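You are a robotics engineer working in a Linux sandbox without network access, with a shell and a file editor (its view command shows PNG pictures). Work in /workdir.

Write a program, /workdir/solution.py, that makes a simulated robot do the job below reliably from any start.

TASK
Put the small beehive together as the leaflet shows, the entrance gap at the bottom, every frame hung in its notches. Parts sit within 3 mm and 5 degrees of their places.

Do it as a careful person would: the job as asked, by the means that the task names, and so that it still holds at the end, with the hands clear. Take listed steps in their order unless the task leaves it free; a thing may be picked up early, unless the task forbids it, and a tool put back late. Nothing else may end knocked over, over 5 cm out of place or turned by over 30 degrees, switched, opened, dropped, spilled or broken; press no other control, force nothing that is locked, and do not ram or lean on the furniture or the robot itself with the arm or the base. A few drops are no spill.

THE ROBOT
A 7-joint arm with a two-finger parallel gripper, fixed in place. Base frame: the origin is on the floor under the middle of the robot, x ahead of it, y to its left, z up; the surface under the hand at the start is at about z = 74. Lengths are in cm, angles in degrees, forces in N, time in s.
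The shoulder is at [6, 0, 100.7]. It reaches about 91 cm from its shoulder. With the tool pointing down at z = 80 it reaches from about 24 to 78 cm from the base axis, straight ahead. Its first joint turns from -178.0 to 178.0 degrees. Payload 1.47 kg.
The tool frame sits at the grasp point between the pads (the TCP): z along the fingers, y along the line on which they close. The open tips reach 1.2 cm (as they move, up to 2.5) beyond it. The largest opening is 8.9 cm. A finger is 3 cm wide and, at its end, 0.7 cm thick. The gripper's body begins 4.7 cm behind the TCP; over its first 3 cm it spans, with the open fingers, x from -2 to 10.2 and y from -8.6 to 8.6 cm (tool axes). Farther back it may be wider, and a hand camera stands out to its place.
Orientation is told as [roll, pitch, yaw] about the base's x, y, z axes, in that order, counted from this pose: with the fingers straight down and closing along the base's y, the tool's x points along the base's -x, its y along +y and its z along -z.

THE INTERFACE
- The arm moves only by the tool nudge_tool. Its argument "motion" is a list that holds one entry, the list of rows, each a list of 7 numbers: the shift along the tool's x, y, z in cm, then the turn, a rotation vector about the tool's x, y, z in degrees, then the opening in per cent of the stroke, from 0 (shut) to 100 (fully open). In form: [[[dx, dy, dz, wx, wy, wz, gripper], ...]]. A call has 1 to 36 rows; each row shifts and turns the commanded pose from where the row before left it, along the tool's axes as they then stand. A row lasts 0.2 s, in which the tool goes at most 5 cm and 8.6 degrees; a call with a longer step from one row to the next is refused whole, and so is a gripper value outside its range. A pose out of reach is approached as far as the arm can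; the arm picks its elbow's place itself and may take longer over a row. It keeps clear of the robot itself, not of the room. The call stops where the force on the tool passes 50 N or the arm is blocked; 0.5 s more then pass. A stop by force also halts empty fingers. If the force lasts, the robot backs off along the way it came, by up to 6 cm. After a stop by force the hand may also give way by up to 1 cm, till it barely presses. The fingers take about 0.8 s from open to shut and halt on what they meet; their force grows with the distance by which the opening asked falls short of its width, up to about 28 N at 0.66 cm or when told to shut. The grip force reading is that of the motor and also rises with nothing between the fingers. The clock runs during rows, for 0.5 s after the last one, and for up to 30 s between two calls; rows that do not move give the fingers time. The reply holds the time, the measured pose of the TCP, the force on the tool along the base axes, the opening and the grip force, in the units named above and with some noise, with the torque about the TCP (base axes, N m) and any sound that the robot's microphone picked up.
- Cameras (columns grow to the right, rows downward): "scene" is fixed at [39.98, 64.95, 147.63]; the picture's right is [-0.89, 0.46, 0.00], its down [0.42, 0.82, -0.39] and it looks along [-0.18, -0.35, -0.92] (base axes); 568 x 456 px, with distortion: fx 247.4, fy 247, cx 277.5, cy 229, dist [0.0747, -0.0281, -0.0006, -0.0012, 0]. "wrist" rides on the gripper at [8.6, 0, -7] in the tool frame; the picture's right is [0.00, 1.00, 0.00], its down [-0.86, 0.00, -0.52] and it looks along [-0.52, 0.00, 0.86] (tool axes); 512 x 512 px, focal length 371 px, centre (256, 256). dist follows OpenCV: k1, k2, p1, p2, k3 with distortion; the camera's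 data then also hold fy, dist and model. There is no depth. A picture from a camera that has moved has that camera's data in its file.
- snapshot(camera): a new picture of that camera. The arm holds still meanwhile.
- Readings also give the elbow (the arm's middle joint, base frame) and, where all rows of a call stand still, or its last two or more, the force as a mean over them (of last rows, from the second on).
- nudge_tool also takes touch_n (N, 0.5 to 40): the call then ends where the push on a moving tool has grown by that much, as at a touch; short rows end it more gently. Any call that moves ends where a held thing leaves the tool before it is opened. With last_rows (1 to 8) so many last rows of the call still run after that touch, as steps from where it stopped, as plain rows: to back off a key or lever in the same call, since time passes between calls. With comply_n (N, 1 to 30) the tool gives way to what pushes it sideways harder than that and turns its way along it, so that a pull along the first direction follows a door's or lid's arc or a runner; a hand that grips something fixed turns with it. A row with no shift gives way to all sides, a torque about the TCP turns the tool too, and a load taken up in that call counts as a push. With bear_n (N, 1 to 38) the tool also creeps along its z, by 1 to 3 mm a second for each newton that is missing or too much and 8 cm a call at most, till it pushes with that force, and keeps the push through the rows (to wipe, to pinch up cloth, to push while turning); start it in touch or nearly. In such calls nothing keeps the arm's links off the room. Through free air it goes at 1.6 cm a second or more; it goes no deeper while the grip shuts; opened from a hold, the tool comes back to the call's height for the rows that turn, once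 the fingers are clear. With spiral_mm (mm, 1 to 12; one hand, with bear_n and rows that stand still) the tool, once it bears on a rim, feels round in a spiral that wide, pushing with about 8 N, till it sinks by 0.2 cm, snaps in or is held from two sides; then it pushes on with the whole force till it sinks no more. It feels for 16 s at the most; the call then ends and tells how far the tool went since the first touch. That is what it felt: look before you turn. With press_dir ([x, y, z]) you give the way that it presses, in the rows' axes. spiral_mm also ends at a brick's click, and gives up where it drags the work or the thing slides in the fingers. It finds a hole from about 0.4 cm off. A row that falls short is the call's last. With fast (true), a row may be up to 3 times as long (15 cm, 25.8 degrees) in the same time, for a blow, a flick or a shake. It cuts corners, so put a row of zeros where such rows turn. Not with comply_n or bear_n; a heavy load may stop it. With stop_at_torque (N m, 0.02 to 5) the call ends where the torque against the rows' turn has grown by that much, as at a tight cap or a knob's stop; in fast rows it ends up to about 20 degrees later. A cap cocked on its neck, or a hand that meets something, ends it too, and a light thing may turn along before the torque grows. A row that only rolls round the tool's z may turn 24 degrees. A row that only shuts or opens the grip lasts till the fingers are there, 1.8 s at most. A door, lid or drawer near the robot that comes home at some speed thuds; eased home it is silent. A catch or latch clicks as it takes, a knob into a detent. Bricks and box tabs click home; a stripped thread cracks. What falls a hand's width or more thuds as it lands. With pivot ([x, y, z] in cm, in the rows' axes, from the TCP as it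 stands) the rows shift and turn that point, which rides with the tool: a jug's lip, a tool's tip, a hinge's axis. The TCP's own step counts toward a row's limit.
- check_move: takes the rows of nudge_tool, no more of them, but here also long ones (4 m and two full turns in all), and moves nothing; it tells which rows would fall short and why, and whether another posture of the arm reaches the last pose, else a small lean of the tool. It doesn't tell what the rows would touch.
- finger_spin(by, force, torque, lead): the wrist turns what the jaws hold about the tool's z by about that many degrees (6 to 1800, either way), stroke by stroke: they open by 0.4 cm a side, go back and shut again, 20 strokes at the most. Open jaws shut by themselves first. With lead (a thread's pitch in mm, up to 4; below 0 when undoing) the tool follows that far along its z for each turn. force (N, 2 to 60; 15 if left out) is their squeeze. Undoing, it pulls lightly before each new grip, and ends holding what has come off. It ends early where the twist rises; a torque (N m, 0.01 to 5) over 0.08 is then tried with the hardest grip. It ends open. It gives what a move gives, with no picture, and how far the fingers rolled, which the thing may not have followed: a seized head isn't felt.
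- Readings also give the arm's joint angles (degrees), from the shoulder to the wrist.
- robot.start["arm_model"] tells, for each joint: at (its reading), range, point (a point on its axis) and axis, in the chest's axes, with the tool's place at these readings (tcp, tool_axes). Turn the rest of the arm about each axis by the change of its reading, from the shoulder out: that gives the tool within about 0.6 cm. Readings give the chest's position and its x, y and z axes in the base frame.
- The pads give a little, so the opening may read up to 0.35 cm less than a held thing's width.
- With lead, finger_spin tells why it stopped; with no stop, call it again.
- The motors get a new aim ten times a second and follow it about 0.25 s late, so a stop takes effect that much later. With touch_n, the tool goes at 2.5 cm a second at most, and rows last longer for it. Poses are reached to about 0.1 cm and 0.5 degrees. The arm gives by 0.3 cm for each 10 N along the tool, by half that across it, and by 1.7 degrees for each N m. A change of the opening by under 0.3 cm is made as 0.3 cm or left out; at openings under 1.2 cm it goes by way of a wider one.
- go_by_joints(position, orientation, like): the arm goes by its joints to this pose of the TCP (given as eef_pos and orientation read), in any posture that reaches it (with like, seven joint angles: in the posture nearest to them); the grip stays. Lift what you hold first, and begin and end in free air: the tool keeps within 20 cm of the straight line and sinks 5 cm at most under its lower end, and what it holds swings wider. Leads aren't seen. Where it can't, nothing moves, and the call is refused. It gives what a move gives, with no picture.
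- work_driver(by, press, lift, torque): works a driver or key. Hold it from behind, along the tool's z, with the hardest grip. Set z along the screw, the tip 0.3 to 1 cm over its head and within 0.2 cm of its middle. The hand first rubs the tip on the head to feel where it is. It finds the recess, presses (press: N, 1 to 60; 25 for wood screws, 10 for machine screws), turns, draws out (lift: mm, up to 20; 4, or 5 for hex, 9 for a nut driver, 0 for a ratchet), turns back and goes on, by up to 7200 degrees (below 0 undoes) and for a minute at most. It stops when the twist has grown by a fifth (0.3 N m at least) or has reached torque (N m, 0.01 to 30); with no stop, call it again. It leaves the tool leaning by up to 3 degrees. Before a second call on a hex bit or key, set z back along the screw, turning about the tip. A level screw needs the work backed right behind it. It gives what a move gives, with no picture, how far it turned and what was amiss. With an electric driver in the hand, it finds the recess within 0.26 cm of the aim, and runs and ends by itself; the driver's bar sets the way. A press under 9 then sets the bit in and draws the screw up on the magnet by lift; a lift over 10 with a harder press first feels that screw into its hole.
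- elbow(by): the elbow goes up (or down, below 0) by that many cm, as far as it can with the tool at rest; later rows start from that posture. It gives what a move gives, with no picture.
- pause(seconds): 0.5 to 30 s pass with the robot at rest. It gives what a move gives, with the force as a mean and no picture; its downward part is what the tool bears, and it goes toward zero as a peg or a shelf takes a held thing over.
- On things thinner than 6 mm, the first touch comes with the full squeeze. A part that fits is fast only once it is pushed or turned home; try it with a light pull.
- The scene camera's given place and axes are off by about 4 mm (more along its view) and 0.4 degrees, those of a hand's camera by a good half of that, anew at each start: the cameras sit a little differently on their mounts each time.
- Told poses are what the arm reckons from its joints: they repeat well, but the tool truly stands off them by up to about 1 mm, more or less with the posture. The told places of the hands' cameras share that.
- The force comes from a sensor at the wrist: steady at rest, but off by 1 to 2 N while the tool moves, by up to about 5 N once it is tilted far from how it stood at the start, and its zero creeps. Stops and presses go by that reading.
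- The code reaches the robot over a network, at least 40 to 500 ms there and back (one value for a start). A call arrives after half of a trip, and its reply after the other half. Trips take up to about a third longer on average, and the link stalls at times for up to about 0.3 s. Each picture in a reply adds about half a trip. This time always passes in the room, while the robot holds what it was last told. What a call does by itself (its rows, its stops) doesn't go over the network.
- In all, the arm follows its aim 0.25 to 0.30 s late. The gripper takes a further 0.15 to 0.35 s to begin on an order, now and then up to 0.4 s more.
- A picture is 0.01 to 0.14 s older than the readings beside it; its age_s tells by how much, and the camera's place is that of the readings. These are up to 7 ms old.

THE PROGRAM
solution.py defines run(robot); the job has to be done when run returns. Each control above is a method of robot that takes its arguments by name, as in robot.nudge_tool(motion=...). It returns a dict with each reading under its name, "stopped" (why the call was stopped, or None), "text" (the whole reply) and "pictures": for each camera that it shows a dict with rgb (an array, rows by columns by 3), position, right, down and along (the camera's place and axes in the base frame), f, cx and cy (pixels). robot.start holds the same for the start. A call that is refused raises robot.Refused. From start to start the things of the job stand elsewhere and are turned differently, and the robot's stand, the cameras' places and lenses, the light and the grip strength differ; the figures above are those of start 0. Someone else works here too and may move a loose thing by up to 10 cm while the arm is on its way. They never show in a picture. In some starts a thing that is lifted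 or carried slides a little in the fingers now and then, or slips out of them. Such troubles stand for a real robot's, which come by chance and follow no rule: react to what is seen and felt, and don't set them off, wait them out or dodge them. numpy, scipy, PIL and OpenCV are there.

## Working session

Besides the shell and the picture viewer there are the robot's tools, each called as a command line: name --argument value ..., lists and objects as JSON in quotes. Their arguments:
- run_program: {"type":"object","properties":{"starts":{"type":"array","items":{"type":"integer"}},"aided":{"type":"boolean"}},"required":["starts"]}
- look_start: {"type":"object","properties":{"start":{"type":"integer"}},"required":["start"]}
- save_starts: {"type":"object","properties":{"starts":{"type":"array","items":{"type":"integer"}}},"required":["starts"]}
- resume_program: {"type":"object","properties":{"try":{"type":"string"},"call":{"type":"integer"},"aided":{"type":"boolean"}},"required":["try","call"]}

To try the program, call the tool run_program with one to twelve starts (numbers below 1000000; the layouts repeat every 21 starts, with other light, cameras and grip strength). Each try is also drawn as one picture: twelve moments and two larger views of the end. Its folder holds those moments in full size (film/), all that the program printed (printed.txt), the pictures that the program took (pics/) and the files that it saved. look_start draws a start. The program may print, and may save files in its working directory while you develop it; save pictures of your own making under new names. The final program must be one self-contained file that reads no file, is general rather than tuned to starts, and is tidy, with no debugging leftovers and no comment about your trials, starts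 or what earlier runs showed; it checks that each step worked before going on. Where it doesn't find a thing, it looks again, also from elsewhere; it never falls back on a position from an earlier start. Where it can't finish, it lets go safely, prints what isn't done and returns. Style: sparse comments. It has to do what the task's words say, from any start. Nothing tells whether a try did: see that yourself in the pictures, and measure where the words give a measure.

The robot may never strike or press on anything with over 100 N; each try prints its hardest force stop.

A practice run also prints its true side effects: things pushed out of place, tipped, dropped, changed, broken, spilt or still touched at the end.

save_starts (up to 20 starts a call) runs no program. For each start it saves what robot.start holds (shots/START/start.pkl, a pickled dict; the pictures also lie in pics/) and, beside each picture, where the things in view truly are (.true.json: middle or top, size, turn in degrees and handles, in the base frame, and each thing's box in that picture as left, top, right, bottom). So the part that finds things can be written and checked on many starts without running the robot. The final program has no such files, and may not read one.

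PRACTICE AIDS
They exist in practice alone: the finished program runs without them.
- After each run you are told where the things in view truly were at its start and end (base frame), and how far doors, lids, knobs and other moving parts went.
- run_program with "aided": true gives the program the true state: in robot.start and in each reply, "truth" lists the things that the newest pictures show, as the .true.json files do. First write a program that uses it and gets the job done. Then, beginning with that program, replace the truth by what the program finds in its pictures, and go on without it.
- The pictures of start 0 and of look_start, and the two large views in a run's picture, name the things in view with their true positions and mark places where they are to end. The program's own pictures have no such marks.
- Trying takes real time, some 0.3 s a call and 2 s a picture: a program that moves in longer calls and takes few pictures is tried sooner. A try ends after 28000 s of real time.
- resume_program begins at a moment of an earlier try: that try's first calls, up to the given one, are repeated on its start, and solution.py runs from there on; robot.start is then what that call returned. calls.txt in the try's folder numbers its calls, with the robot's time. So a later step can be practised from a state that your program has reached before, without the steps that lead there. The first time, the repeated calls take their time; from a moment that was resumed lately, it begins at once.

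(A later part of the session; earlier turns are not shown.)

```bash
cd /workdir; cat src/30_fit* src/40_find*
```

```text
# ---------------------------------------------------------------- fitting shapes to the edges in pictures

RESTING = (5, 5, 0.01, 0.01, 0.01, 20)


class View:
    """One picture of the hand camera, with the tool's pose and opening at the time."""

    def __init__(self, picture, tool, width, mount):
        self.rgb = picture['rgb'].astype(np.float32)
        self.f, self.centre = picture['f'], np.array([picture['cx'], picture['cy']]) - 0.5
        axes = Rotation.from_matrix(np.column_stack([picture[k] for k in ('right', 'down', 'along')]))
        self.camera = pose(picture['position'], axes.as_matrix()) @ mount
        self.tool, self.fingers = tool, Shape(finger_boxes(width))
        self.soft, self.level = cv2.GaussianBlur(self.rgb, (0, 0), 1), np.median(self.rgb.max(2))
        coarse = np.dstack(np.meshgrid(*(np.arange(0.0, n + 8, 8) for n in self.rgb.shape[1::-1])))
        hit = cast(self.camera, self.rays(coarse).reshape(-1, 3), [(self.fingers, tool)])[2]
        self.clear = (hit == NONE).reshape(coarse.shape[:2]).astype(np.float32)

    def pixels(self, in_camera):
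        return self.centre + self.f * in_camera[..., :2] / np.maximum(in_camera[..., 2:], 0.1)

    def rays(self, pixels):
        return np.concatenate([(pixels - self.centre) / self.f, np.ones(pixels.shape[:-1] + (1,))], -1)

    def inside(self, pixels, margin=3):
        return ((pixels > margin) & (pixels < np.array(self.rgb.shape[1::-1]) - 1 - margin)).all(-1)


def sample(image, pixels, mode=cv2.INTER_LINEAR):
    pixels = pixels.astype(np.float32)
    return cv2.remap(image, pixels[..., 0], pixels[..., 1], mode, borderMode=cv2.BORDER_REPLICATE)


def cast(camera, rays, bodies):
    """Depth, face number and paint of what each ray meets first; bodies are (shape, pose) pairs."""
    depth = np.full(len(rays), np.inf)
    face, paint = np.full(len(rays), -1), np.full(len(rays), NONE)
    for number, (shape, T) in enumerate(bodies):
        local = inv(T) @ camera
        eye, d = local[:3, 3], rays @ local[:3, :3].T
        d[np.abs(d) < 1e-9] = 1e-9
        a, b = (shape.low - eye) / d, (shape.high - eye) / d
        which = np.flatnonzero(np.maximum(np.minimum(a, b).max(1), 0) < np.maximum(a, b).min(1))
        d = d[which]
        a, b = (shape.lo - eye) / d[:, None], (shape.hi - eye) / d[:, None]
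        entry, leave = np.minimum(a, b), np.maximum(a, b)
        for k in np.flatnonzero(shape.round):
            square = (d[:, :2] ** 2).sum(1)
            nearest = -(d[:, :2] @ eye[:2]) / square
            half = np.sqrt(np.maximum(nearest ** 2 - (eye[:2] @ eye[:2] - shape.hi[k, 0] ** 2) / square, 0))
            entry[:, k, :2], leave[:, k, :2] = (nearest - half)[:, None], (nearest + half)[:, None]
        near = entry.max(2)
        near[(near >= leave.min(2)) | (near < 0)] = np.inf
        rows, solid = np.arange(len(d)), near.argmin(1)
        axis = entry[rows, solid].argmax(1)
        first = near[rows, solid] < depth[which]
        depth[which[first]] = near[rows, solid][first]
        face[which[first]] = (1000 * number + shape.face[solid, 2 * axis + (d[rows, axis] < 0)])[first]
        paint[which[first]] = shape.paint[solid][first]
    return depth, face, paint


def outline(view, shape, T, points):
    """These edge points in the camera's frame and as pixels, the edges' normals and their foreshortening."""
    local = inv(view.camera) @ T
    p = apply(local, shape.points[points])
    pixels = view.pixels(p)
    t = view.pixels(p + 0.01 * shape.tangents[points] @ local[:3, :3].T) - pixels
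    length = np.maximum(norm(t), 1e-9)
    return p, pixels, t[:, ::-1] * [-1, 1] / length[:, None], length * p[:, 2] / (0.01 * view.f)


def clean_edges(view, shape, T, others):
    """The edge points with a plain face on both sides, and how surely each shows: less so within one paint."""
    p, pixels, normal, stretch = outline(view, shape, T, slice(None))
    points = np.flatnonzero(view.inside(pixels, 6) & (p[:, 2] > 2) & (stretch > 0.3))
    bodies = [(shape, T), (view.fingers, view.tool), *others]
    points = points[cast(view.camera, view.rays(pixels[points]), bodies)[0] > p[points, 2] - 0.1]
    probes = pixels[points] + np.array([-3.5, -0.7, 0.7, 3.5])[:, None, None] * normal[points]
    _, face, paint = (a.reshape(4, -1) for a in cast(view.camera, view.rays(probes).reshape(-1, 3), bodies))
    good = (face[0] == face[1]) & (face[2] == face[3]) & (face[1] != face[2]) & (paint != HAND).all(0)
    return points[good], np.where(paint[1] == paint[2], 0.35, 1.0)[good]


def find_edges(view, pixels, normal, reach):
    """For each point, how far along its normal the picture's edge lies, and how much to trust that."""
    offsets = np.arange(-reach - 3, reach + 3.1, 0.5)
    across = pixels[:, None] + offsets[:, None] * normal[:, None]
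    sideways = (normal[:, ::-1] * [-1, 1])[:, None]
    profile = sum(sample(view.rgb, across + k * sideways, cv2.INTER_CUBIC) for k in (-2, -1, 0, 1, 2)) / 5
    step = np.zeros(profile.shape[:2])
    step[:, 2:-2] = norm(profile[:, 4:] - profile[:, :-4])
    contrast = step / (profile.mean(2) + 40)
    peak = np.zeros(step.shape, bool)
    peak[:, 6:-6] = ((step >= np.roll(step, 1, 1)) & (step > np.roll(step, -1, 1)))[:, 6:-6]
    merit = peak * contrast / (contrast + 0.15) * np.exp(-0.5 * (offsets / reach) ** 2)
    rows, best = np.arange(len(step)), np.clip(merit.argmax(1), 1, len(offsets) - 2)
    a, b, c = (step[rows, best + k] for k in (-1, 0, 1))
    found = offsets[best] + 0.25 * np.clip((a - c) / np.minimum(a - 2 * b + c, -1e-6), -1, 1)
    return found, peak[rows, best] * np.clip((contrast[rows, best] - 0.04) / 0.2, 0, 1)


def jacobians(view, T, body_points, p, normal):
    """Change of the offsets along the normals with a twist of the body, and with one of the camera."""
    g = np.column_stack([normal, -(normal * p[:, :2]).sum(1) / p[:, 2]]) * (view.f / p[:, 2:])
    h = g @ (inv(view.camera) @ T)[:3, :3]
    return np.hstack([h, np.radians(np.cross(body_points, h))]), -np.hstack([g, np.radians(np.cross(p, g))])


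def oriented_edges(image, floor):
    """Edge directions as doubled-angle vectors, whose length saturates above the floor."""
    gx, gy = (cv2.Sobel(image, cv2.CV_32F, *order).reshape(*image.shape[:2], -1) for order in ((1, 0), (0, 1)))
    xx, yy, xy = (gx * gx).sum(2), (gy * gy).sum(2), (gx * gy).sum(2)
    return np.dstack([xx - yy, 2 * xy]) / (xx + yy + floor ** 2)[..., None]


def ramp(value, start, end):
    return np.clip((value - start) / (end - start), 0, 1)


def likeness(view, pixels):
    """How much the picture looks like each paint at these pixels, by paint."""
    hue, vivid, value = np.moveaxis(cv2.cvtColor(sample(view.soft, pixels), cv2.COLOR_RGB2HSV), -1, 0)
    warm = ramp(hue, 80, 65)
    wood = ramp(hue, 27, 35) * warm * np.maximum(ramp(vivid, 0.15, 0.3), ramp(value, 235, 250))
    return {WOOD: wood, MESH: 1 - wood,
            YELLOW: wood * ramp(hue, 34, 42),
            GREEN: ramp(hue, 60, 85) * ramp(hue, 190, 175) * ramp(vivid, 0.05, 0.15),
            BLUE: ramp(hue, 180, 195) * ramp(hue, 250, 235) * ramp(vivid, 0.15, 0.3),
            RED: ramp(np.abs(wrap(hue - 2)), 16, 10) * ramp(vivid, 0.25, 0.4),
            WHITE: ramp(vivid, 0.3, 0.2) * ramp(value / view.level, 0.4, 0.7)}


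def colour_match(views, shape, T, others):
    """The share of the shape's visible faces that has the right colour."""
    corners = apply(T, list(itertools.product(*zip(shape.low, shape.high))))
    scores = [np.zeros(0)]
    for view in views:
        box = np.clip(view.pixels(apply(inv(view.camera), corners)), 0, view.centre * 2)
        pixels = np.stack(np.meshgrid(*np.linspace(box.min(0), box.max(0), 24).T), -1).reshape(1, -1, 2)
        _, face, paint = cast(view.camera, view.rays(pixels[0]), [(shape, T), (view.fingers, view.tool), *others])
        scores += [like[0, (face // 1000 == 0) & (paint == key)] for key, like in likeness(view, pixels).items()]
    scores = np.concatenate(scores)
    return scores.sum() / (len(scores) + 1)


def match_edges(view, shape, T, edges, reach, pivot=np.eye(4)):
    """Offsets, weights and Jacobians of these edge points; from near by, a pixel counts for less."""
    p, pixels, normal, _ = outline(view, shape, T, edges)
    offsets, weights = find_edges(view, pixels, normal, reach)
    of_body, of_camera = jacobians(view, T @ pivot, apply(inv(pivot), shape.points[edges]), p, normal)
    scale = 1 / np.hypot(1, 13 / p[:, 2:])
    return offsets * scale[:, 0], weights, of_body * scale, of_camera * scale


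def robust_step(J, offsets, weights, spread, drift, reach):
    """The step that best explains the offsets, given a prior of that spread from which we stand off by drift."""
    step, prior = np.zeros(J.shape[1]), np.asarray(spread, float) ** -2.0
    for scale in np.geomspace(reach / 2, 0.5, 8):
        w = weights / (1 + ((offsets - J @ step) / scale) ** 2) ** 2
        information = J.T @ (J * w[:, None]) + np.diag(prior)
        step = np.linalg.solve(information, J.T @ (w * offsets) - prior * drift)
    return step


@dataclass
class Fit:
    T: np.ndarray
    support: float = 0.0
    weakest: float = 0.0
    count: int = 0

    @property
    def merit(self):
        return self.support + self.weakest

    @property
    def sound(self):
        return self.support > 0.72 and self.weakest > 0.55

    @property
    def plausible(self):
        return self.support > 0.4 and self.weakest > 0.25


def fit(views, shape, start, others, spread, pivot=np.eye(4)):
    """Moves the shape onto the pictures' edges; support is the share of its edges that they then show.

    The spread tells how far it may lie off the start, along and about the axes of pivot.
    """
    T = start
    for number, reach in enumerate((6, 4, 2.5, 2.5)):
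        if number in (0, 3):
            visible = [(view, *clean_edges(view, shape, T, others)) for view in views]
            visible = [entry for entry in visible if len(entry[1]) > 5]
        if not visible:
            return Fit(start)
        parts = [match_edges(view, shape, T, edges, reach, pivot) for view, edges, _ in visible]
        offsets, weights, J, _ = (np.concatenate(part) for part in zip(*parts))
        step = robust_step(J, offsets, weights, spread, twist_of(inv(start @ pivot) @ T @ pivot), reach)
        T = T @ pivot @ step_of(step) @ inv(pivot)
    sure = np.concatenate([sure for *_, sure in visible])
    shown = sure * weights * (np.abs(offsets - J @ step) < 1.0)
    ways = np.concatenate([np.abs(shape.tangents[edges]).argmax(1) for _, edges, _ in visible])
    weakest = min((shown[ways == way].sum() + 1) / (sure[ways == way].sum() + 1) for way in (0, 1))
    return Fit(T, shown.sum() / sure.sum(), weakest, len(offsets))


def sweep(view, shape, T, others, moves):
    """Of these moves of the shape (in the base frame), the pose that lies best on the picture's edges."""
    edges, _ = clean_edges(view, shape, T, others)
    if len(edges) < 10:
        return T
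    edges = edges[::len(edges) // 250 + 1]
    normal = outline(view, shape, T, edges)[2]
    doubled = np.column_stack([normal[:, 0] ** 2 - normal[:, 1] ** 2, 2 * normal[:, 0] * normal[:, 1]])
    image = cv2.GaussianBlur(view.rgb, (0, 0), 1.5)
    field = cv2.GaussianBlur(oriented_edges(image, 0.25 * (image.mean(2) + 40)), (0, 0), 1.5)
    local = inv(view.camera) @ moves @ T
    pixels = view.pixels(shape.points[edges] @ local[:, :3, :3].transpose(0, 2, 1) + local[:, None, :3, 3])
    scores = np.maximum((sample(field, pixels) * doubled).sum(2), 0) * view.inside(pixels)
    return moves[scores.sum(1).argmax()] @ T


def mount_error(views, bodies):
    """How the camera sits off its told place, from things that stand still in all the views."""
    poses, error = [T for _, T in bodies], np.eye(4)
    told = [view.camera for view in views]
    visible = [(view, k, clean_edges(view, *bodies[k], bodies[:k] + bodies[k + 1:])[0][::2])
               for view in views for k in range(len(bodies))]
    for reach in (6, 4, 3, 2.5):
        parts = []
        for view, k, edges in visible:
            if len(edges) > 5:
                offsets, weights, of_body, of_camera = match_edges(view, bodies[k][0], poses[k], edges, reach)
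                J = np.zeros((len(edges), 6 + 6 * len(bodies)))
                J[:, :6], J[:, 6 + 6 * k:12 + 6 * k] = of_camera, of_body
                parts.append((J, offsets, weights))
        drift = np.concatenate([twist_of(error)] + [twist_of(inv(a) @ b) for (_, a), b in zip(bodies, poses)])
        step = robust_step(*map(np.concatenate, zip(*parts)), (0.3,) * 6 + RESTING * len(bodies), drift, reach)
        error = error @ step_of(step[:6])
        poses = [T @ step_of(twist) for T, twist in zip(poses, step[6:].reshape(-1, 6))]
        for view, camera in zip(views, told):
            view.camera = camera @ error
    return error, poses


# ---------------------------------------------------------------- finding things

CELL = 0.4


@dataclass(eq=False)
class Thing:
    kind: str
    T: np.ndarray
    placed: bool = False

    @property
    def shape(self):
        return SHAPES[self.kind]


def bodies(things):
    return [(thing.shape, thing.T) for thing in things]


def plane_map(views, grid, z, paint):
    """What the views agree on in the level plane at z: likeness to the paint, and edges."""
    total, count = np.zeros(grid.shape[:2] + (3,), np.float32), np.full(grid.shape[:2], 0.3, np.float32)
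    points = np.dstack([grid, np.full(grid.shape[:2], z)])
    for view in views:
        p = apply(inv(view.camera), points)
        pixels = view.pixels(p)
        seen = view.inside(pixels) & (p[..., 2] > 5)
        if not seen.any():
            continue
        box = np.s_[tuple(slice(k.min(), k.max() + 1) for k in np.nonzero(seen))]
        pixels = pixels[box]
        seen = seen[box] & (sample(view.clear, pixels / 8) > 0.99)
        image = sample(view.soft, pixels)
        edges = oriented_edges(image, 0.6 * (image.mean(2) + 40))
        total[box] += seen[..., None] * np.dstack([likeness(view, pixels)[paint], edges])
        count[box] += seen
    return total / count[..., None]


@functools.cache
def templates(kind, tilt, height, paint):
    """The shape's faces at that height as seen from above, for every few degrees of yaw."""
    shape, rest = SHAPES[kind], pose(rot=turn(tilt))
    size = int(norm(np.maximum(-shape.low, shape.high)[:2] if kind != 'leaflet' else [21]) / CELL) + 4
    axis = np.arange(-3 * size - 1, 3 * size + 2) * CELL / 3
    rays = np.dstack([*np.meshgrid(axis, -axis), np.full((len(axis),) * 2, 1e4)]) / 1e4
    depth, _, paints = cast(pose(1e4 * UP, turn([180, 0, 0])), rays.reshape(-1, 3), [(shape, rest)])
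    z, paints = (1e4 - depth).reshape(len(axis), -1), paints.reshape(len(axis), -1)
    face = (np.abs(z - height) < (0.6 if kind == 'leaflet' else 0.2)) & (paints != NONE)
    own = (np.abs(z - height) < 1) & (paints == paint)
    round_it = cv2.dilate(own.astype(np.uint8), np.ones((13, 13))).astype(bool) & (paints != paint)
    layers = np.dstack([own / own.sum() - round_it / round_it.sum(), face]).astype(np.float32)
    result = []
    for yaw in range(0, {'bung': 1, 'floor': 360, 'leaflet': 360}.get(kind, 180), 4):
        spun = cv2.warpAffine(layers, cv2.getRotationMatrix2D((3 * size + 1,) * 2, -yaw, 1), layers.shape[:2])
        small = cv2.resize(spun, (2 * size + 1,) * 2, interpolation=cv2.INTER_AREA)
        edges = oriented_edges(small[..., 1].copy(), 2.0)
        result.append((yaw, np.dstack([9 * small[..., 0], edges / norm(edges).sum()]).astype(np.float32)))
    return size, result


def candidates(views, area, kind, tilt, lift, height, paint, most):
    """Likely poses of such a thing in the area, resting tilted so with its origin lift over the table."""
    size, turned = templates(kind, tilt, height, paint)
    axes = (np.arange(low - size * CELL, high + size * CELL, CELL) for low, high in zip(*area))
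    grid = np.dstack(np.meshgrid(*axes))
    features = plane_map(views, grid, TABLE + lift + height, paint)
    scores = np.array([cv2.matchTemplate(features, template, cv2.TM_CCORR) for _, template in turned])
    best = scores.max(0)
    peaks = np.argwhere(best == cv2.dilate(best, np.ones((7, 7))))
    peaks = sorted(peaks, key=lambda k: -best[tuple(k)])[:most]
    return [(best[i, j], flat(*grid[i + size, j + size], TABLE + lift, turned[scores[:, i, j].argmax()][0])
             @ pose(rot=turn(tilt))) for i, j in peaks]


LEVEL = (0, 0, 0)
# How each kind may rest: tilt, lift, and the height and paint of its most telling faces.
RESTS = {
    'leaflet': [((60, 0, 0), 0.5, 0.6, WHITE)],
    'brood box': [(LEVEL, 0, 11.2, BLUE)],
    'honey box': [(LEVEL, 0, 8.5, YELLOW)],
    'floor': [(LEVEL, 0, 4.0, GREEN)],
    'roof': [(LEVEL, 0, 4.2, WHITE)],
    'deep frame': [(LEVEL, 0.6, 9.2, WOOD), (LEVEL, 0, 9.2, WOOD)],
    'shallow frame': [(LEVEL, 0.6, 5.7, WOOD), (LEVEL, 0, 5.7, WOOD)],
    'crown board': [(LEVEL, 0, 1.1, WOOD)],
    'excluder': [(LEVEL, 0, 1.1, WOOD)],
    'entrance block': [(LEVEL, 0, 2.7, RED)],
    'bung': [(LEVEL, 0, 1.9, WOOD)],
}


def footprint(thing):
    corners = apply(thing.T, list(itertools.product(*zip(thing.shape.low, thing.shape.high))))
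    return cv2.convexHull(corners[:, :2].astype(np.float32))


def overlap(a, b):
    first, second = footprint(a), footprint(b)
    return cv2.intersectConvexConvex(first, second)[0] / min(cv2.contourArea(first), cv2.contourArea(second))


def detect(views, area, kinds, known):
    """Finds as many things of these kinds (a list, with repeats) as it can, apart from the known ones."""
    rated, solid = [], [thing for thing in known if thing.kind != 'rack']
    for kind in dict.fromkeys(kinds):
        for rest in RESTS[kind]:
            for score, T in candidates(views, area, kind, *rest, kinds.count(kind) + (7 if 'frame' in kind else 2)):
                if score < 0.55 or any(overlap(Thing(kind, T), other) > 0.2 for other in solid):
                    continue
                found = fit(views, SHAPES[kind], T, bodies(solid), RESTING)
                colour = colour_match(views, SHAPES[kind], found.T, bodies(solid))
                if found.support > 0.35 and colour > 0.45:
                    rated.append((score ** 2 * found.support * colour, Thing(kind, found.T)))
    wanted, things = list(kinds), []
    for merit, thing in sorted(rated, key=lambda pair: -pair[0]):
        if thing.kind in wanted and merit > 0.2 and all(overlap(thing, other) < 0.2 for other in things):
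            wanted.remove(thing.kind)
            things.append(thing)
            LOG('detect', thing.kind, round(merit, 2), thing.T[:3, 3].round(2), round(yaw_of(thing.T), 1))
    return things
```

```bash
cd /workdir; cat src/50_arm* src/60_plan*
```

```text
# ---------------------------------------------------------------- the arm

DOWN = np.diag([-1.0, 1.0, -1.0])
SHOULDER = np.array([6.0, 0.0, 100.7])
UPPER_ARM, FOREARM, WRIST_OFFSET, HAND_LENGTH = 29.77, 35.12, 7.6, 24.7
STROKE = 8.89


def azimuth(p):
    return np.degrees(np.arctan2(p[1] - SHOULDER[1], p[0] - SHOULDER[0]))


def radius(p):
    return norm(p[:2] - SHOULDER[:2])


def from_polar(q):
    """The tool's pose for (azimuth, radius, z, spin, tilt, tilt); spin is its yaw counted from the azimuth."""
    p = np.r_[SHOULDER[:2], q[2]] + turn(UP * q[0])[:, 0] * q[1]
    return pose(p, turn(UP * (q[0] + q[3])) @ turn([q[4], q[5], 0]) @ DOWN)


def to_polar(T):
    p, rot = T[:3, 3], T[:3, :3] @ DOWN
    axis = np.cross(UP, rot[:, 2])
    tilt = axis / max(norm(axis), 1e-9) * tilt_of(rot)
    level = turn(-tilt) @ rot
    return np.r_[azimuth(p), radius(p), p[2], (yaw_of(level) - azimuth(p)) % 360, (tilt @ level)[:2]]


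def pointing(target, distance, spin, outward=0.0):
    """The tool pointing at the target from that far, its fingers leaning away from the shoulder."""
    rot = turn(UP * azimuth(target)) @ turn([0, -outward, 0]) @ turn(UP * spin) @ DOWN
    return pose(target - distance * rot[:, 2], rot)


def lifted(T, by):
    return pose(UP * by) @ T


def wrist_centre(T):
    axis = T[:3, 2]
    flange = T[:3, 3] - HAND_LENGTH * axis - SHOULDER
    across = flange - axis * (flange @ axis)
    return flange - WRIST_OFFSET * across / norm(across)


def spare_reach(T):
    distance = norm(wrist_centre(T))
    return min(UPPER_ARM + FOREARM - 0.6 - distance, distance - 20, radius(T[:3, 3]) - 18)


def spare_spin(T):
    sideways = np.degrees(np.arcsin(T[:3, 2] @ turn(UP * azimuth(T[:3, 3]))[:, 1]))
    return 160 - abs(to_polar(T)[3] - 180) - 1.5 * abs(sideways)


def corner_angle(a, b, opposite):
    return np.degrees(np.arccos(np.clip((a * a + b * b - opposite ** 2) / (2 * a * b), -1, 1)))


def plain_posture(T):
    """Roughly the joint angles for this pose with the elbow straight up."""
    w, q = wrist_centre(T), to_polar(T)
    second = np.degrees(np.arctan2(norm(w[:2]), w[2])) - corner_angle(UPPER_ARM, norm(w), FOREARM) - 10.2
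    fourth = 202.9 - corner_angle(UPPER_ARM, FOREARM, norm(w))
    outward = np.degrees(np.arcsin(T[:3, 2] @ turn(UP * q[0])[:, 0]))
    return [float(a) for a in (azimuth(w + SHOULDER), second, 0, fourth, 0, 180 - second - fourth - outward, 180 - q[3])]


def split(start, end, step, angle):
    """Poses on the straight way from start to end, at most so far apart."""
    shift, vector = end[:3, 3] - start[:3, 3], twist_of(inv(start) @ end)[3:]
    count = int(max(norm(shift) / step, norm(vector) / angle)) + 1
    return [pose(start[:3, 3] + shift * t, start[:3, :3] @ turn(vector * t)) for t in np.arange(1, count + 1) / count]


def arc(start, end):
    """Poses on the way round the shoulder between two polar poses, a row apart."""
    change = np.abs(end - start)
    length = norm([np.radians(change[0]) * max(start[1], end[1]), change[1], change[2]])
    angle = norm([abs(end[0] + end[3] - start[0] - start[3]), change[4], change[5]])
    count = int(max(length / 4.5, angle / 7.5)) + 1
    return [from_polar(q) for q in np.linspace(start, end, count + 1)[1:]]


class Arm:
    """Keeps the commanded pose (aim) beside the measured one (tool)."""

    def __init__(self, robot):
        self.robot = robot
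        self.read(robot.start)
        self.aim, self.opening, self.mount = self.tool, STROKE, np.eye(4)

    def read(self, reply):
        self.tool = pose(reply['eef_pos'], Rotation.from_euler('xyz', reply['orientation'], True).as_matrix() @ DOWN)
        self.width, self.joints, self.stopped = reply['width'], reply['joint angles'], reply['stopped']
        self.force, self.torque = np.array(reply['ft_force']), np.array(reply['torque'])

    def follow(self, poses, **options):
        """Goes through the poses, one a row; False if it stopped on the way."""
        poses = split(self.aim, poses[0], 4.9, 8.4) + poses[1:]
        while poses:
            path, poses = [self.aim] + poses[:36], poses[36:]
            rows = [[*map(float, twist_of(inv(a) @ b)), 100 * self.opening / STROKE] for a, b in zip(path, path[1:])]
            self.read(self.robot.nudge_tool(motion=[rows], **options))
            self.aim = path[-1]
            if self.stopped:
                way = [T for a, b in zip(path, path[1:]) for T in split(a, b, 0.05, 0.5)]
                self.aim = min(way, key=lambda T: norm(T[:3, 3] - self.tool[:3, 3]))
            miss = twist_of(inv(self.aim) @ self.tool)
            if norm(miss[:3]) > 0.16 or norm(miss[3:]) > 0.8:
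                self.aim = self.tool
            if self.stopped or norm(miss[:3]) > 1.5:
                return False
            poses = poses and split(self.aim, poses[0], 4.9, 8.4) + poses[1:]
        return True

    def move(self, T, step=3.0, angle=6.0, **options):
        return self.follow(split(self.aim, T, step, angle), **options)

    def rise(self, by, **options):
        return self.move(lifted(self.aim, by), **options)

    def straighten(self):
        """Brings a drifted elbow back up, with the tool at its place."""
        if abs(self.joints[2]) > 25:
            angles = Rotation.from_matrix(self.aim[:3, :3] @ DOWN).as_euler('xyz', True)
            try:
                self.read(self.robot.go_by_joints(position=self.aim[:3, 3].tolist(), orientation=angles.tolist(),
                                                  like=plain_posture(self.aim)))
            except self.robot.Refused:
                pass

    def fingers(self, opening):
        self.opening = opening
        self.follow([self.aim])

    def rest(self):
        self.read(self.robot.pause(seconds=0.5))

    def view(self):
        self.rest()
        return View(self.robot.snapshot(camera='wrist')['pictures']['wrist'], self.tool, self.width, self.mount)


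# ---------------------------------------------------------------- room for the hand, and grips

def skin(boxes, spacing):
    """Points all over the faces of these boxes."""
    points = []
    for box in boxes:
        axes = [np.linspace(a, b, int((b - a) / spacing) + 2) for a, b in zip(box[0:6:2], box[1:6:2])]
        grid = np.stack(np.meshgrid(*axes, indexing='ij'), -1)
        inner = np.zeros(grid.shape[:3], bool)
        inner[1:-1, 1:-1, 1:-1] = True
        points.append(grid[~inner])
    return np.vstack(points)


@functools.cache
def hand_points(opening):
    """Points on the finger ends, and on the rest of the hand."""
    wide = opening / 2 + 4.2
    body = [(-2, 2, -wide, wide, -7.7, -4.7), (-3.8, 3.8, -6, 6, -20, -7.7), (2, 10.4, -1.8, 1.8, -12, -5.5),
            (-7, -3.8, -2, 2, -16, -9), (-5, 5, -5, 5, -32, -20)]
    return skin(finger_boxes(opening)[:4], 0.5), skin(body + finger_boxes(opening)[4:], 1.5)


def distance(points, things, most=5.0, table=True):
    """The least distance from the points to the things, below 0 where they sink in."""
    least = most
    for thing in things:
        shape, p = thing.shape, apply(inv(thing.T), points)
        p = p[((p > shape.low - least) & (p < shape.high + least)).all(1), None]
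        if len(p):
            gap = np.maximum(shape.lo - p, p - shape.hi)
            least = min(least, (norm(np.maximum(gap, 0)) + np.minimum(gap.max(2), 0)).min())
    return min(least, points[:, 2].min() - TABLE) if table else least


def forearm_points(T):
    w = wrist_centre(T)
    ahead = turn(UP * azimuth(w + SHOULDER))
    elbow = UPPER_ARM * ahead @ turn([0, plain_posture(T)[1] + 10.2, 0]) @ UP
    return SHOULDER + np.linspace(w, elbow, 12)


def body_room(T, opening, things):
    return min(distance(apply(T, hand_points(opening)[1]), things), distance(forearm_points(T), things, 12) - 7)


@dataclass
class Bar:
    """A part of a thing to pinch: the middle of its top, its direction, and how the fingers may take it.

    With drop, they may let go that far over the thing's seat.
    """
    top: tuple
    yaw: float
    thickness: float
    depth: float
    gap: float
    shifts: tuple = (0,)
    leans: tuple = (0,)
    skews: tuple = (0,)
    cost: float = 0.0
    drop: float = 0.25


def top_bar(top):
    return [Bar((0, 0, top), 90, 1.6, 1.35, 0.45, (0, 1.5, 3), (0, 10, 20), drop=1.0),
            Bar((0, 0, top), 90, 1.6, 0.5, 0.7, (0, 1.5, 3), (0, 10, 20), cost=8.0)]


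def walls(top, long_side, thickness, depth, leans):
    return ([Bar((0, y, top), 0, thickness, depth, 1.8, (0, 2.5, 5), leans) for y in (-long_side, long_side)]
            + [Bar((x, 0, top), 90, 1.2, depth, 1.8, (0, 2, 4), leans, cost=1.0) for x in (-8.6, 8.6)])


PARTING = 0.7
BARS = {
    'entrance block': [Bar((0, 0, 2.7), 0, 1.2, 2.0, 1.6, (0, 2, 4), (0, 15, 30))],
    'brood box': walls(11.2, 6.8, 1.4, 3.4, (0, 15)),
    'honey box': walls(8.5, 6.8, 1.4, 3.4, (0, 15)),
    'deep frame': top_bar(9.2),
    'shallow frame': top_bar(5.7),
    'excluder': walls(1.1, 6.9, 1.2, 0.78, (0,)),
    'crown board': walls(1.1, 6.9, 1.2, 0.68, (0,)),
    'bung': [Bar((0, 0, 2.0), yaw, 3.3, 1.3, 1.4, leans=(0, 15, 30, 40)) for yaw in range(0, 180, 30)],
    'roof': [Bar((0, 0, 6.0), 0, 1.6, 1.55, 1.8, (0, 1.5, 3), (0, 15, 30, 45), (0, 15, 30, 45, 60))],
}


@dataclass
class Grip:
    """The tool in the thing's frame as it comes (entry), and once the jaws have turned the thing in line (held)."""
    bar: Bar
    entry: np.ndarray
    held: np.ndarray
    opening: float
    cost: float

    @property
    def firm(self):
        return tilt_of(self.held @ pose(rot=DOWN)) < 25 and self.bar.cost < 5


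def signed(values):
    return sorted({sign * value for value in values for sign in (-1, 1)})


@functools.cache
def grips(kind):
    result = []
    for bar in BARS[kind]:
        for flip, shift, lean, skew in itertools.product((0, 180), *map(signed, (bar.shifts, bar.leans, bar.skews))):
            middle = flat(*bar.top, bar.yaw + flip) @ pose((shift, 0, 0))
            dip = min(1.3 * abs(np.sin(np.radians(lean))), max(bar.depth - 0.5, 0.4))
            tool = pose((0, 0, dip - bar.depth), turn([0, lean, 0]) @ DOWN) @ pose((0, 0, -tip_reach(bar.thickness)))
            across = (bar.thickness + 3.6 * abs(np.sin(np.radians(skew)))) / np.cos(np.radians(skew))
            cost = bar.cost + 1.5 * abs(shift) + abs(lean) / 8 + abs(skew) / 10
            result.append(Grip(bar, middle @ flat(yaw=skew) @ tool, middle @ tool, min(across + bar.gap, STROKE), cost))
    return sorted(result, key=lambda grip: grip.cost)


@functools.cache
def thing_points(kind):
    shape = SHAPES[kind]
    return skin([np.column_stack([shape.low, shape.high]).ravel()], 1.5)


def awkwardness(T, opening, lift, things):
    """What it costs to have the tool at T and straight above it; infinite where that can't be done."""
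    reach, spin = min(spare_reach(T), spare_reach(lifted(T, lift))), spare_spin(T)
    if reach < 0 or spin < 0:
        return np.inf
    tips, body = distance(apply(T, hand_points(opening)[0]), things), body_room(T, opening, things)
    if tips < 0.03 or body < 0.4:
        return np.inf
    return (2 * ramp(reach, 2.5, 0) + 2 * ramp(spin, 25, 0) + ramp(spin, 160, 0)
            + ramp(tips, 0.4, 0) + 8 * ramp(body, 2.5, 0.4))


def choose_grip(thing, goals, lift, things, most=np.inf):
    """The cost of the best grip with the best of the goals (a dict), that grip and that goal's key."""
    others, best = [other for other in things if other is not thing], (most, None, None)
    for grip in grips(thing.kind):
        if grip.cost > best[0]:
            break
        at_start = grip.cost + awkwardness(thing.T @ grip.entry, grip.opening, lift, others)
        if at_start < best[0] and not np.allclose(grip.entry, grip.held):
            turned = apply(lifted(thing.T @ grip.entry @ inv(grip.held), 0.5), thing_points(thing.kind))
            at_start += 30 * ramp(distance(turned, others), 0.4, -1)
        for key, goal in goals.items():
            if at_start < best[0]:
                parting = lifted(goal @ grip.held, grip.bar.drop)
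                cost = at_start + awkwardness(parting, grip.bar.thickness + PARTING, lift, others)
                best = min(best, (cost, grip, key), key=lambda option: option[0])
    return best


def free_spots(thing, table, things):
    """Poses for the thing within the table's outline and clear of the things, the nearest first."""
    points = thing_points(thing.kind)[::3]
    places = itertools.product(*(np.arange(low, high, 3.0) for low, high in zip(table.min(0), table.max(0))))
    places = [place for place in places if cv2.pointPolygonTest(table, place, True) > 4]
    for place in sorted(places, key=lambda place: norm(place - thing.T[:2, 3])):
        for yaw in (0, 30, -30, 90):
            spot = Thing(thing.kind, flat(*place, TABLE, yaw_of(thing.T) + yaw))
            if (all(overlap(spot, other) == 0 for other in things)
                    and distance(apply(spot.T, points), things, table=False) > 2.5):
                yield spot


def within_reach(q, z):
    """The polar pose q at height z, drawn in as far as the arm needs."""
    q = np.r_[q[:2], z, q[3:]]
    while spare_reach(from_polar(q)) < 0.3 and q[1] > 40:
        q[1] -= 0.5
    return q


def route(start, end, room):
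    """The lowest way up, round and down between two polar poses that leaves room, else the roomiest."""
    ends = [(from_polar(q)[:3, 3], room(from_polar(q))) for q in (start, end)]
    best = (-np.inf, None)
    for z in np.arange(max(start[2], end[2]), 128, 3.0).tolist() or [max(start[2], end[2])]:
        stops = [start, within_reach(start, z), within_reach(end, z), end]
        legs = [arc(a, b) for a, b in zip(stops, stops[1:])]
        way = [T for leg in legs for T in leg]
        checked = [T for a, b in zip(way, way[1:]) for T in split(a, b, 2.5, 8)]
        slack = min(room(T) - min(4, *(gap - 0.3 + 0.3 * norm(T[:3, 3] - p) for p, gap in ends)) for T in checked)
        best = max(best, (slack, legs), key=lambda option: option[0])
        if slack >= 0:
            break
    return best[1]
```

```bash
cd /workdir; cat src/70_job*
```

```text
# ---------------------------------------------------------------- the job

@dataclass
class Step:
    """A part, the parts it is lined up with, its place in the hive, how far it sinks into its fit and in all."""
    kind: str
    supports: tuple
    seat: tuple
    fit: float
    lift: float


SLOTS = (-6, -3, 0, 3, 6)
STEPS = [
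    Step('entrance block', ('floor',), (0, -6.38, 1.2), 2.8, 4.0),
    Step('brood box', ('floor',), (0, 0, 2.8), 1.2, 4.0),
    *(Step('deep frame', ('brood box',), (x, 0, 4.6), 0.9, 10.5) for x in SLOTS),
    Step('excluder', ('brood box',), (0, 0, 14.0), 0.0, 3.0),
    Step('honey box', ('excluder', 'brood box'), (0, 0, 13.1), 2.0, 4.0),
    *(Step('shallow frame', ('honey box',), (x, 0, 15.7), 0.9, 7.0) for x in SLOTS),
    Step('crown board', ('honey box',), (0, 0, 21.6), 0.0, 3.0),
    Step('bung', ('crown board',), (0, 0, 21.6), 0.4, 3.0),
    Step('roof', ('crown board', 'honey box'), (0, 0, 20.7), 2.0, 4.5),
]
LARGE = ['leaflet', 'floor', 'brood box', 'honey box', 'roof', 'crown board', 'excluder']
SMALL = [step.kind for step in STEPS if step.kind not in LARGE]
FRAMES = ('deep frame', 'shallow frame')
SLIM = (*FRAMES, 'entrance block')
TRAYS = ('excluder', 'crown board')
LIDS = (*TRAYS, 'roof')
WORKSPACE = ((-5, -80), (100, 85))
FREE = (1, 1, 0.3, 2, 2, 5)
ASKEW = (1, 1, 1, 5, 5, 5)
SEATED = (1, 1, 0.05, 0.1, 0.1, 5)
JUST_GRIPPED = (0.15, 0.1, 0.03, 0.3, 0.1, 0.5)
AS_GRIPPED = (0.05, 0.03, 0.02, 0.5, 0.08, 0.1)
SLID = (0.08, 0.03, 0.3, 1.0, 2.0, 0.2)
NUDGES = ((0, 0), (0, 0), (0, 0.15), (0, -0.15), (0.15, 0), (-0.15, 0))


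class Trouble(Exception):
    pass


def moves_about(centre, *ranges):
    """All moves that combine these shifts and turns along the axes of the pose centre."""
    twists = np.array(list(itertools.product(*ranges)), float)
    moves = np.tile(np.eye(4), (len(twists), 1, 1))
    moves[:, :3, :3], moves[:, :3, 3] = turn(twists[:, 3:]), twists[:, :3]
    return centre @ moves @ inv(centre)


def span(most, step):
    return np.arange(-round(most / step), round(most / step) + 1) * step


def best_of(expected, *rivals):
    rival = max(rivals, key=lambda found: found.merit)
    return rival if rival.merit > expected.merit + 0.2 else expected


def levelled(T, z):
    return flat(*T[:2, 3], z, yaw_of(T))


class Builder:
    def __init__(self, robot):
        self.arm, self.things = Arm(robot), []
        self.table = self.held = self.grip = self.bar = self.taken_at = None

    def others(self, *things):
        return [other for other in self.things if other not in things]

    def the(self, kind):
        return next(thing for thing in self.things if thing.kind == kind)

    def goal(self, step, yaw=0):
        floor = self.the('floor').T
        poses = [thing.T for thing in self.things if thing.placed and thing.kind in step.supports] or [floor]
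        heading = yaw_of(floor)
        heading += np.mean([wrap(yaw_of(T) - heading, 180) for T in poses])
        return flat(*np.mean(poses, 0)[:2, 3], TABLE, heading) @ flat(*step.seat, yaw)

    def goals(self, step):
        return {yaw: self.goal(step, yaw) for yaw in (range(0, 360, 30) if step.kind == 'bung' else (0, 180))}

    def loose(self, kind):
        return [thing for thing in self.things if thing.kind == kind and not thing.placed]

    def scene_at(self, step):
        """The things that will stand about when this step comes, apart from those of its kind."""
        earlier = STEPS[:STEPS.index(step)]
        gone = [other.kind for other in (*earlier, step)]
        return ([thing for thing in self.things if thing.kind not in gone]
                + [Thing(other.kind, self.goal(other), True) for other in earlier])

    # moving

    def room(self, T):
        others, opening = self.others(self.held), round(max(self.arm.width, self.arm.opening), 1)
        points = hand_points(opening)[0][::3]
        if self.held:
            points = np.vstack([points, apply(inv(self.grip), thing_points(self.held.kind))])
        return min(body_room(T, opening, others), distance(apply(T, points), others))

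    def travel(self, T):
        arm = self.arm
        start = to_polar(arm.aim)
        start[3] = 180 - arm.joints[6] + wrap(start[3] - 180 + arm.joints[6])
        up, across, down = route(start, to_polar(T), self.room)
        if arm.follow(up + across) and self.room(arm.aim) > 3:
            arm.straighten()
        if arm.stopped or not arm.follow(down):
            raise Trouble(f'the way was cut short ({arm.stopped})')

    def hover(self, T, height):
        self.travel(from_polar(within_reach(to_polar(T), T[2, 3] + height)))

    # looking

    def view(self):
        view = self.arm.view()
        if self.held:
            if not self.holds():
                raise Trouble(f'the {self.held.kind} slipped out')
            self.measure_grip(view)
        return view

    def views_of(self, point, distance, spins):
        views = []
        for spin in spins:
            poses = (pointing(point, distance + more, spin, lean) for more in (0, 5, 10) for lean in (0, 15, 30, 45))
            T = next((T for T in poses if spare_reach(T) > 0.5 and spare_spin(T) > 0 and self.room(T) > 3), None)
            if T is not None:
                self.travel(T)
                views.append(self.view())
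        return views

    def sweep_table(self, shift=0):
        arm, views = self.arm, []
        arm.opening = STROKE
        arm.move(from_polar(within_reach(to_polar(arm.aim), max(arm.aim[2, 3], 114))))
        angles = np.arange(-66, 103, 14) + shift
        for number, angle in enumerate(angles if azimuth(arm.aim[:3, 3]) < 18 else angles[::-1]):
            distance, lean = ((61, 40), (48, 30))[(number + bool(shift)) % 2]
            self.travel(from_polar([angle, distance, 120, 180, 0, lean]))
            views.append(self.view())
        return views

    def survey(self):
        views = self.sweep_table()
        self.things = detect(views, WORKSPACE, LARGE, [])
        self.calibrate(views)
        self.take_note(detect(views, WORKSPACE, self.missing(), self.things))
        if self.missing():
            self.take_note(detect(views + self.sweep_table(7), WORKSPACE, self.missing(), self.things))
        if 'floor' in self.missing():
            raise Trouble('the floor was not found')
        self.the('floor').placed = True
        self.table = cv2.convexHull(np.vstack([footprint(thing) for thing in self.others(*self.loose('leaflet'))]))[:, 0]
        self.calibrate(views + self.views_of(self.the('floor').T[:3, 3], 20, (60, 180, 300)))

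    def missing(self):
        kinds = LARGE + SMALL
        for thing in self.others():
            if thing.kind in kinds:
                kinds.remove(thing.kind)
        return kinds

    def take_note(self, things):
        self.things += things
        for thing in things:
            if 'frame' in thing.kind and thing.T[2, 3] > TABLE + 0.3:
                self.things.append(Thing('rack', flat(*thing.T[:2, 3], TABLE, yaw_of(thing.T))))

    def calibrate(self, views):
        parts = [thing for thing in self.things if thing.kind not in ('leaflet', 'rack')]
        error, poses = mount_error(views, bodies(parts))
        self.arm.mount = self.arm.mount @ error
        for thing, T in zip(parts, poses):
            thing.T = T
        LOG('mount', twist_of(self.arm.mount).round(3).tolist())

    def measure(self, thing, views, spread=SEATED):
        """Updates the thing's pose from these views; False if they don't show it about there, None if it is hidden."""
        others = bodies(self.others(thing))
        found = fit(views, thing.shape, thing.T, others, spread)
        if found.count < 25:
            LOG('measure', thing.kind, 'hidden', found.count)
            return None
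        if not found.sound:
            moves = moves_about(thing.T, span(1.2, 0.12), span(1.2, 0.12), [0], [0], [0], span(8, 1))
            starts = (thing.T, sweep(views[-1], thing.shape, thing.T, others, moves))
            found = best_of(found, *(fit(views, thing.shape, start, others, FREE) for start in starts))
        colour = colour_match(views, thing.shape, found.T, others)
        LOG('measure', thing.kind, 'sup %.2f weak %.2f n %d col %.2f' % (found.support, found.weakest, found.count, colour), twist_of(inv(thing.T) @ found.T).round(2).tolist(), found.T[:3, 3].round(2).tolist())
        if not found.plausible or found.support + colour < 0.85:
            return False
        thing.T = found.T
        return True

    def measure_hive(self, step, views):
        return None if step.kind in LIDS else self.shift_hive(self.the(step.supports[0]), views)

    def shift_hive(self, support, views):
        """Updates the pose of this part of the hive, and of all that is joined to it."""
        before = support.T
        seen = self.measure(support, views)
        shift = levelled(support.T, before[2, 3]) @ inv(before)
        support.T = before
        for thing in self.things:
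            if thing.placed:
                thing.T = shift @ thing.T
        return seen

    def fit_held(self, view, spread, *ranges):
        """Fits the held thing, from the best of these shifts and turns about the middle of the pads."""
        shape, others, T = self.held.shape, bodies(self.others(self.held)), view.tool @ inv(self.grip)
        lean = np.degrees(np.arctan2(-view.tool[2, 0], -view.tool[2, 2]))
        pads = pose((0, 0, tip_reach(self.bar.thickness) - self.bar.depth / 2), turn([0, lean, 0]))
        start = sweep(view, shape, T, others, moves_about(view.tool @ pads, *ranges)) if ranges else T
        found = fit([view], shape, start, others, spread, self.grip @ pads)
        LOG('   fit_held', spread, bool(ranges), found.count, '%.2f/%.2f' % (found.support, found.weakest), twist_of(inv(view.tool @ pads) @ found.T @ self.grip @ pads).round(2).tolist())
        return found

    def measure_grip(self, view):
        """Updates how the held thing sits in the fingers, which let it slide and pivot between their pads."""
        found = first = self.fit_held(view, AS_GRIPPED)
        if not found.sound:
            slides = (span(0.12, 0.04), [0], 0.45 + span(0.7, 0.05), [0], span(8, 0.4), [0])
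            found = best_of(found, self.fit_held(view, SLID), self.fit_held(view, SLID, *slides))
        LOG('grip', self.held.kind, found.count, '%.2f/%.2f' % (found.support, found.weakest), twist_of(inv(view.tool @ pose((0, 0, 1.9))) @ found.T @ self.grip @ pose((0, 0, 1.9))).round(2).tolist(), '' if found is first else 'SLID')
        if found.support > 0.3:
            self.grip = inv(found.T) @ view.tool
        self.held.T = view.tool @ inv(self.grip)

    def confirm_grip(self):
        """Checks a new grip. A slim thing lies midway between the pads, which shows how the camera sits on the hand."""
        view, thing = self.arm.view(), self.held
        found = self.fit_held(view, JUST_GRIPPED, span(0.24, 0.04), span(0.18, 0.02), [0], [0], [0], span(0.5, 0.25))
        LOG('confirm', thing.kind, found.count, '%.2f/%.2f' % (found.support, found.weakest), twist_of(inv(view.tool) @ found.T @ self.grip).round(2).tolist())
        if found.count < 25:
            return
        if not found.plausible:
            raise Trouble(f'the {thing.kind} is not in the fingers as planned')
        offset = np.eye(4)
        if found.sound and thing.kind in SLIM:
            offset = step_of(twist_of(inv(view.tool) @ found.T @ self.grip) * [0, 0.7, 0, 0, 0, 0.7])
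            eye = inv(view.tool) @ view.camera
            self.arm.mount = self.arm.mount @ inv(eye) @ inv(offset) @ eye
        self.grip = inv(found.T) @ view.tool @ offset

    def relocate(self, thing):
        """Looks for a thing that isn't where it was: first round there, then all over the table."""
        centre = np.r_[thing.T[:2, 3], TABLE + 3]
        self.arm.opening = STROKE
        views = self.views_of(centre, 28, (120, 180, 240))
        others = self.others(thing)
        found = detect(views, (centre[:2] - 16, centre[:2] + 16), [thing.kind], others)
        found = found or detect(self.sweep_table(), WORKSPACE, [thing.kind], others)
        if not found:
            raise Trouble(f'the {thing.kind} was not found')
        LOG('relocated', thing.kind, found[0].T[:3, 3].round(2))
        thing.T = found[0].T

    # handling

    def holds(self):
        return self.held is not None and self.arm.width > self.bar.thickness - 0.5

    def settle(self, T, point):
        """Steers the measured tool onto T, going by this point of the tool's frame."""
        arm, tried = self.arm, []
        arm.follow(split(arm.aim, T, 2, 4) + [T])
        for number in range(4):
            twist = twist_of(inv(arm.tool) @ T)[3:]
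            miss = apply(T, point) - apply(arm.tool, point)
            tried.append((max(norm(miss[:2]) / 0.075, norm(twist) / 0.5), number, arm.aim))
            if tried[-1][0] < 1 or number == 3:
                break
            spun = pose(point) @ pose(rot=turn(twist * (np.abs(twist) > 0.28) * 0.7)) @ pose(-point)
            arm.follow([pose(0.6 * miss) @ arm.aim @ spun] * 2)
        if min(tried)[0] < tried[-1][0] - 0.2:
            arm.follow([min(tried)[2]] * 2)
        LOG('   settle', [float(round(t[0], 1)) for t in tried], (apply(T, point) - apply(arm.tool, point)).round(2).tolist(), twist_of(inv(arm.tool) @ T)[3:].round(1).tolist())

    def approach(self, thing, goals, lift):
        """Hovers over the thing for a grip that suits one of the goals (a dict); returns it and that goal's key."""
        for _ in range(4):
            cost, grip, choice = choose_grip(thing, goals, lift, self.things)
            if grip is None:
                raise Trouble(f'there is no room to take the {thing.kind}')
            LOG('plan', thing.kind, round(cost, 1), grip.bar.depth, twist_of(grip.entry @ pose(rot=DOWN)).round(1).tolist())
            planned, self.arm.opening = thing.T, grip.opening
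            self.hover(thing.T @ grip.entry, 11)
            if not self.measure(thing, [self.view()], FREE if tilt_of(thing.T) > 0.7 else SEATED):
                self.relocate(thing)
            elif norm(thing.T[:3, 3] - planned[:3, 3]) < 0.8:
                return grip, choice
        raise Trouble(f'the {thing.kind} could not be made out')

    def grasp(self, thing, grip):
        arm, T = self.arm, thing.T @ grip.entry
        self.bar, above = grip.bar, lifted(T, grip.bar.depth + 0.6)
        if not arm.move(lifted(above, 1), touch_n=8):
            raise Trouble(f'something is in the way to the {thing.kind}')
        self.settle(above, np.zeros(3))
        arm.rise(T[2, 3] - arm.tool[2, 3], step=0.2, touch_n=4)
        LOG('   down', round(arm.tool[2, 3] - T[2, 3], 2), arm.stopped)
        if arm.tool[2, 3] > T[2, 3] + 0.25:
            raise Trouble(f'the fingers did not get round the {thing.kind}')
        arm.fingers(0)
        if not -0.5 < arm.width - grip.bar.thickness < 0.3:
            arm.fingers(grip.opening)
            raise Trouble(f'the fingers missed the {thing.kind}')
        self.held, self.taken_at = thing, (arm.aim, thing.T)
        self.grip = grip.held @ step_of(twist_of(inv(T) @ arm.tool) * [1, 0, 1, 0, 1, 0])
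        self.confirm_grip()

    def lift(self, by):
        if not self.arm.rise(by, step=1.0) or not self.holds():
            raise Trouble(f'the {self.held.kind} did not come up ({self.arm.stopped})')

    def release(self):
        arm = self.arm
        if self.held.kind in TRAYS:
            arm.rise(0.15)
        self.held.T, self.held = arm.tool @ inv(self.grip), None
        arm.fingers(self.bar.thickness + PARTING)
        arm.rise(self.bar.depth + 0.6, step=0.6)

    def bring(self, step, yaw):
        """Carries the held thing to just over its fit; returns a view of the hive from on the way."""
        arm = self.arm
        self.hover(self.goal(step, yaw) @ self.grip, step.lift + 2.5)
        view = self.view()
        if self.measure_hive(step, [view]) is False:
            raise Trouble(f'the {step.supports[0]} is not where it was')
        arm.move(lifted(self.goal(step, yaw), step.lift) @ self.grip, step=1.5, angle=4)
        if not arm.move(lifted(self.goal(step, yaw), step.fit + 0.7) @ self.grip, step=0.5, touch_n=5):
            raise Trouble(f'the {self.held.kind} caught on its way down')
        return view

    def seat(self, step, yaw, views):
        arm, thing = self.arm, self.held
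        mating = UP * (thing.shape.high[2] - 0.7 if thing.kind in FRAMES else 0)
        for nudge in NUDGES:
            self.measure_hive(step, views + [self.view()])
            goal, views = self.goal(step, yaw), []
            self.settle(lifted(goal @ flat(*nudge), step.fit + 0.5) @ self.grip, apply(inv(self.grip), mating))
            arm.rise(-step.fit - 1.4, step=0.12, touch_n=9)
            self.view()
            miss = twist_of(inv(goal) @ thing.T)
            LOG('touch', miss.round(2).tolist(), arm.force.tolist(), arm.torque.tolist())
            if miss[2] < self.bar.drop + (-0.05 if thing.kind == 'bung' else 0.05) and norm(miss[3:5]) < 2.5:
                return self.release()
            arm.rise(step.fit + 0.7 - miss[2], step=0.4)
        raise Trouble(f'the {thing.kind} does not go down')

    def tap(self, z):
        """Presses down with shut fingers and tells how far over z they met something."""
        arm = self.arm
        arm.fingers(0)
        tips = hand_points(0)[0]
        arm.rise(z - 0.7 - apply(arm.aim, tips)[:, 2].min(), step=0.15, touch_n=6)
        height = apply(arm.tool, tips)[:, 2].min() - z
        arm.rise(2, step=1.0)
        LOG('tap', round(height, 2), '' if abs(height) < 0.22 else 'BAD')
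        return height

    def check(self, step, thing, yaw):
        if thing.kind in FRAMES:
            thing.T = self.goal(step, yaw)
            height = self.tap(thing.T[2, 3] + thing.shape.high[2])
            if abs(height) > 0.22:
                thing.T = lifted(thing.T, height)
                self.measure(thing, self.views_of(thing.T[:3, 3] + UP * thing.shape.high[2], 10, (100, 180, 260)), ASKEW)
                raise Trouble(f'the {thing.kind} does not hang in its notches')
            return
        self.back_off(9)
        views = [self.view()]
        if step.kind in SMALL:
            self.measure_hive(step, views)
        thing.T = self.goal(step, yaw)
        seen = self.measure(thing, views)
        miss = twist_of(inv(self.goal(step, yaw)) @ thing.T)
        good = seen and norm(miss[:3]) < 0.25 and norm(miss[3:5]) < 2 and (abs(miss[5]) < 1.5 or thing.kind == 'bung')
        LOG('check', thing.kind, miss.round(2).tolist(), 'ok' if good else 'BAD')
        if not good:
            raise Trouble(f'the {thing.kind} is not at its place')
        thing.T = levelled(thing.T, TABLE + step.seat[2])

    def back_off(self, height):
        self.arm.opening = max(self.arm.opening, 4.0)
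        self.arm.move(from_polar(within_reach(to_polar(self.arm.aim), self.arm.aim[2, 3] + height)))

    def put_down(self, tool, T):
        """Sets the held thing down at T, with the tool at this pose."""
        arm, thing = self.arm, self.held
        if norm(arm.aim[:3, 3] - tool[:3, 3]) > 0.5:
            self.hover(tool, 4.5)
            if arm.move(lifted(tool, 1.5), step=0.5, touch_n=5):
                arm.move(lifted(tool, -0.4), step=0.15, touch_n=5)
        self.release()
        thing.T = T

    def move_aside(self, thing, step):
        """Moves the thing to a spot where it can be gripped well for this step, if there is one."""
        later, goals = self.scene_at(step), self.goals(step)
        spots = itertools.islice(free_spots(thing, self.table, self.others(thing) + later), 400)
        spots = (spot.T for spot in spots if choose_grip(spot, goals, step.lift, later, 3.0)[1])
        spots = dict(enumerate(itertools.islice(spots, 8)))
        LOG('aside', thing.kind, len(spots))
        if choose_grip(thing, spots, 4.5, self.things)[1]:
            grip, choice = self.approach(thing, spots, 4.5)
            self.grasp(thing, grip)
            self.lift(4.5)
            self.view()
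            self.put_down(spots[choice] @ self.grip, spots[choice])

    def make_room(self, step):
        """Moves aside what the hand couldn't get at well once the box of this step is on."""
        for later in {other.kind: other for other in STEPS[:STEPS.index(step):-1]}.values():
            scene, goals = self.scene_at(later), self.goals(later)
            for thing in self.loose(later.kind):
                now = choose_grip(thing, goals, later.lift, [other for other in scene if not other.placed])[0]
                if choose_grip(thing, goals, later.lift, scene)[0] > now + 5:
                    self.attempt(self.move_aside, thing, later)

    def recover(self):
        """Gets the hand empty and clear again."""
        arm = self.arm
        arm.rest()
        if self.holds():
            self.put_down(*self.taken_at)
        elif self.held:
            LOG('DROPPED', self.held.kind, arm.tool[:3, 3].round(1))
            self.held.T, self.held = levelled(arm.tool @ inv(self.grip), TABLE), None
        arm.rise(4, step=1.0)

    def attempt(self, action, *arguments):
        for _ in range(6):
            try:
                action(*arguments)
                return True
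            except Trouble as trouble:
                LOG('TROUBLE', trouble)
                self.recover()
        return False

    def fit_in(self, thing, step):
        miss = twist_of(inv(self.goal(step)) @ thing.T @ flat(yaw=180 * round(yaw_of(inv(self.goal(step)) @ thing.T) / 180)))
        near = norm(miss[:2]) < 1.5 and abs(miss[5]) < 10 and miss[2] < step.fit + 0.7
        lift = step.fit + 0.9 - miss[2] if near else step.lift
        grip = choose_grip(thing, self.goals(step), lift, self.things)[1]
        if not near and not (grip and grip.firm):
            self.move_aside(thing, step)
        goals = self.goals(step)
        if near:
            goals = dict([min(goals.items(), key=lambda pair: abs(yaw_of(inv(pair[1]) @ thing.T)))])
        grip, yaw = self.approach(thing, goals, lift)
        self.grasp(thing, grip)
        self.lift(lift)
        self.seat(step, yaw, [] if near else [self.bring(step, yaw)])
        self.check(step, thing, yaw)
        thing.placed = True

    def do(self, step):
        if step.kind in LIDS:
            self.look_at_hive(step)
        if step.kind.endswith('box'):
            self.make_room(step)
        if not self.loose(step.kind):
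            raise Trouble(f'no {step.kind} was found')
        thing = min(self.loose(step.kind), key=lambda thing: choose_grip(thing, self.goals(step), step.lift, self.things)[0])
        if not self.attempt(self.fit_in, thing, step):
            raise Trouble(f'the {step.kind} could not be put in its place')

    def look_at_hive(self, step):
        if self.the(step.supports[0]).kind.endswith('box'):
            self.back_off(10)
            self.shift_hive(self.the(step.supports[0]), [self.view()])
```

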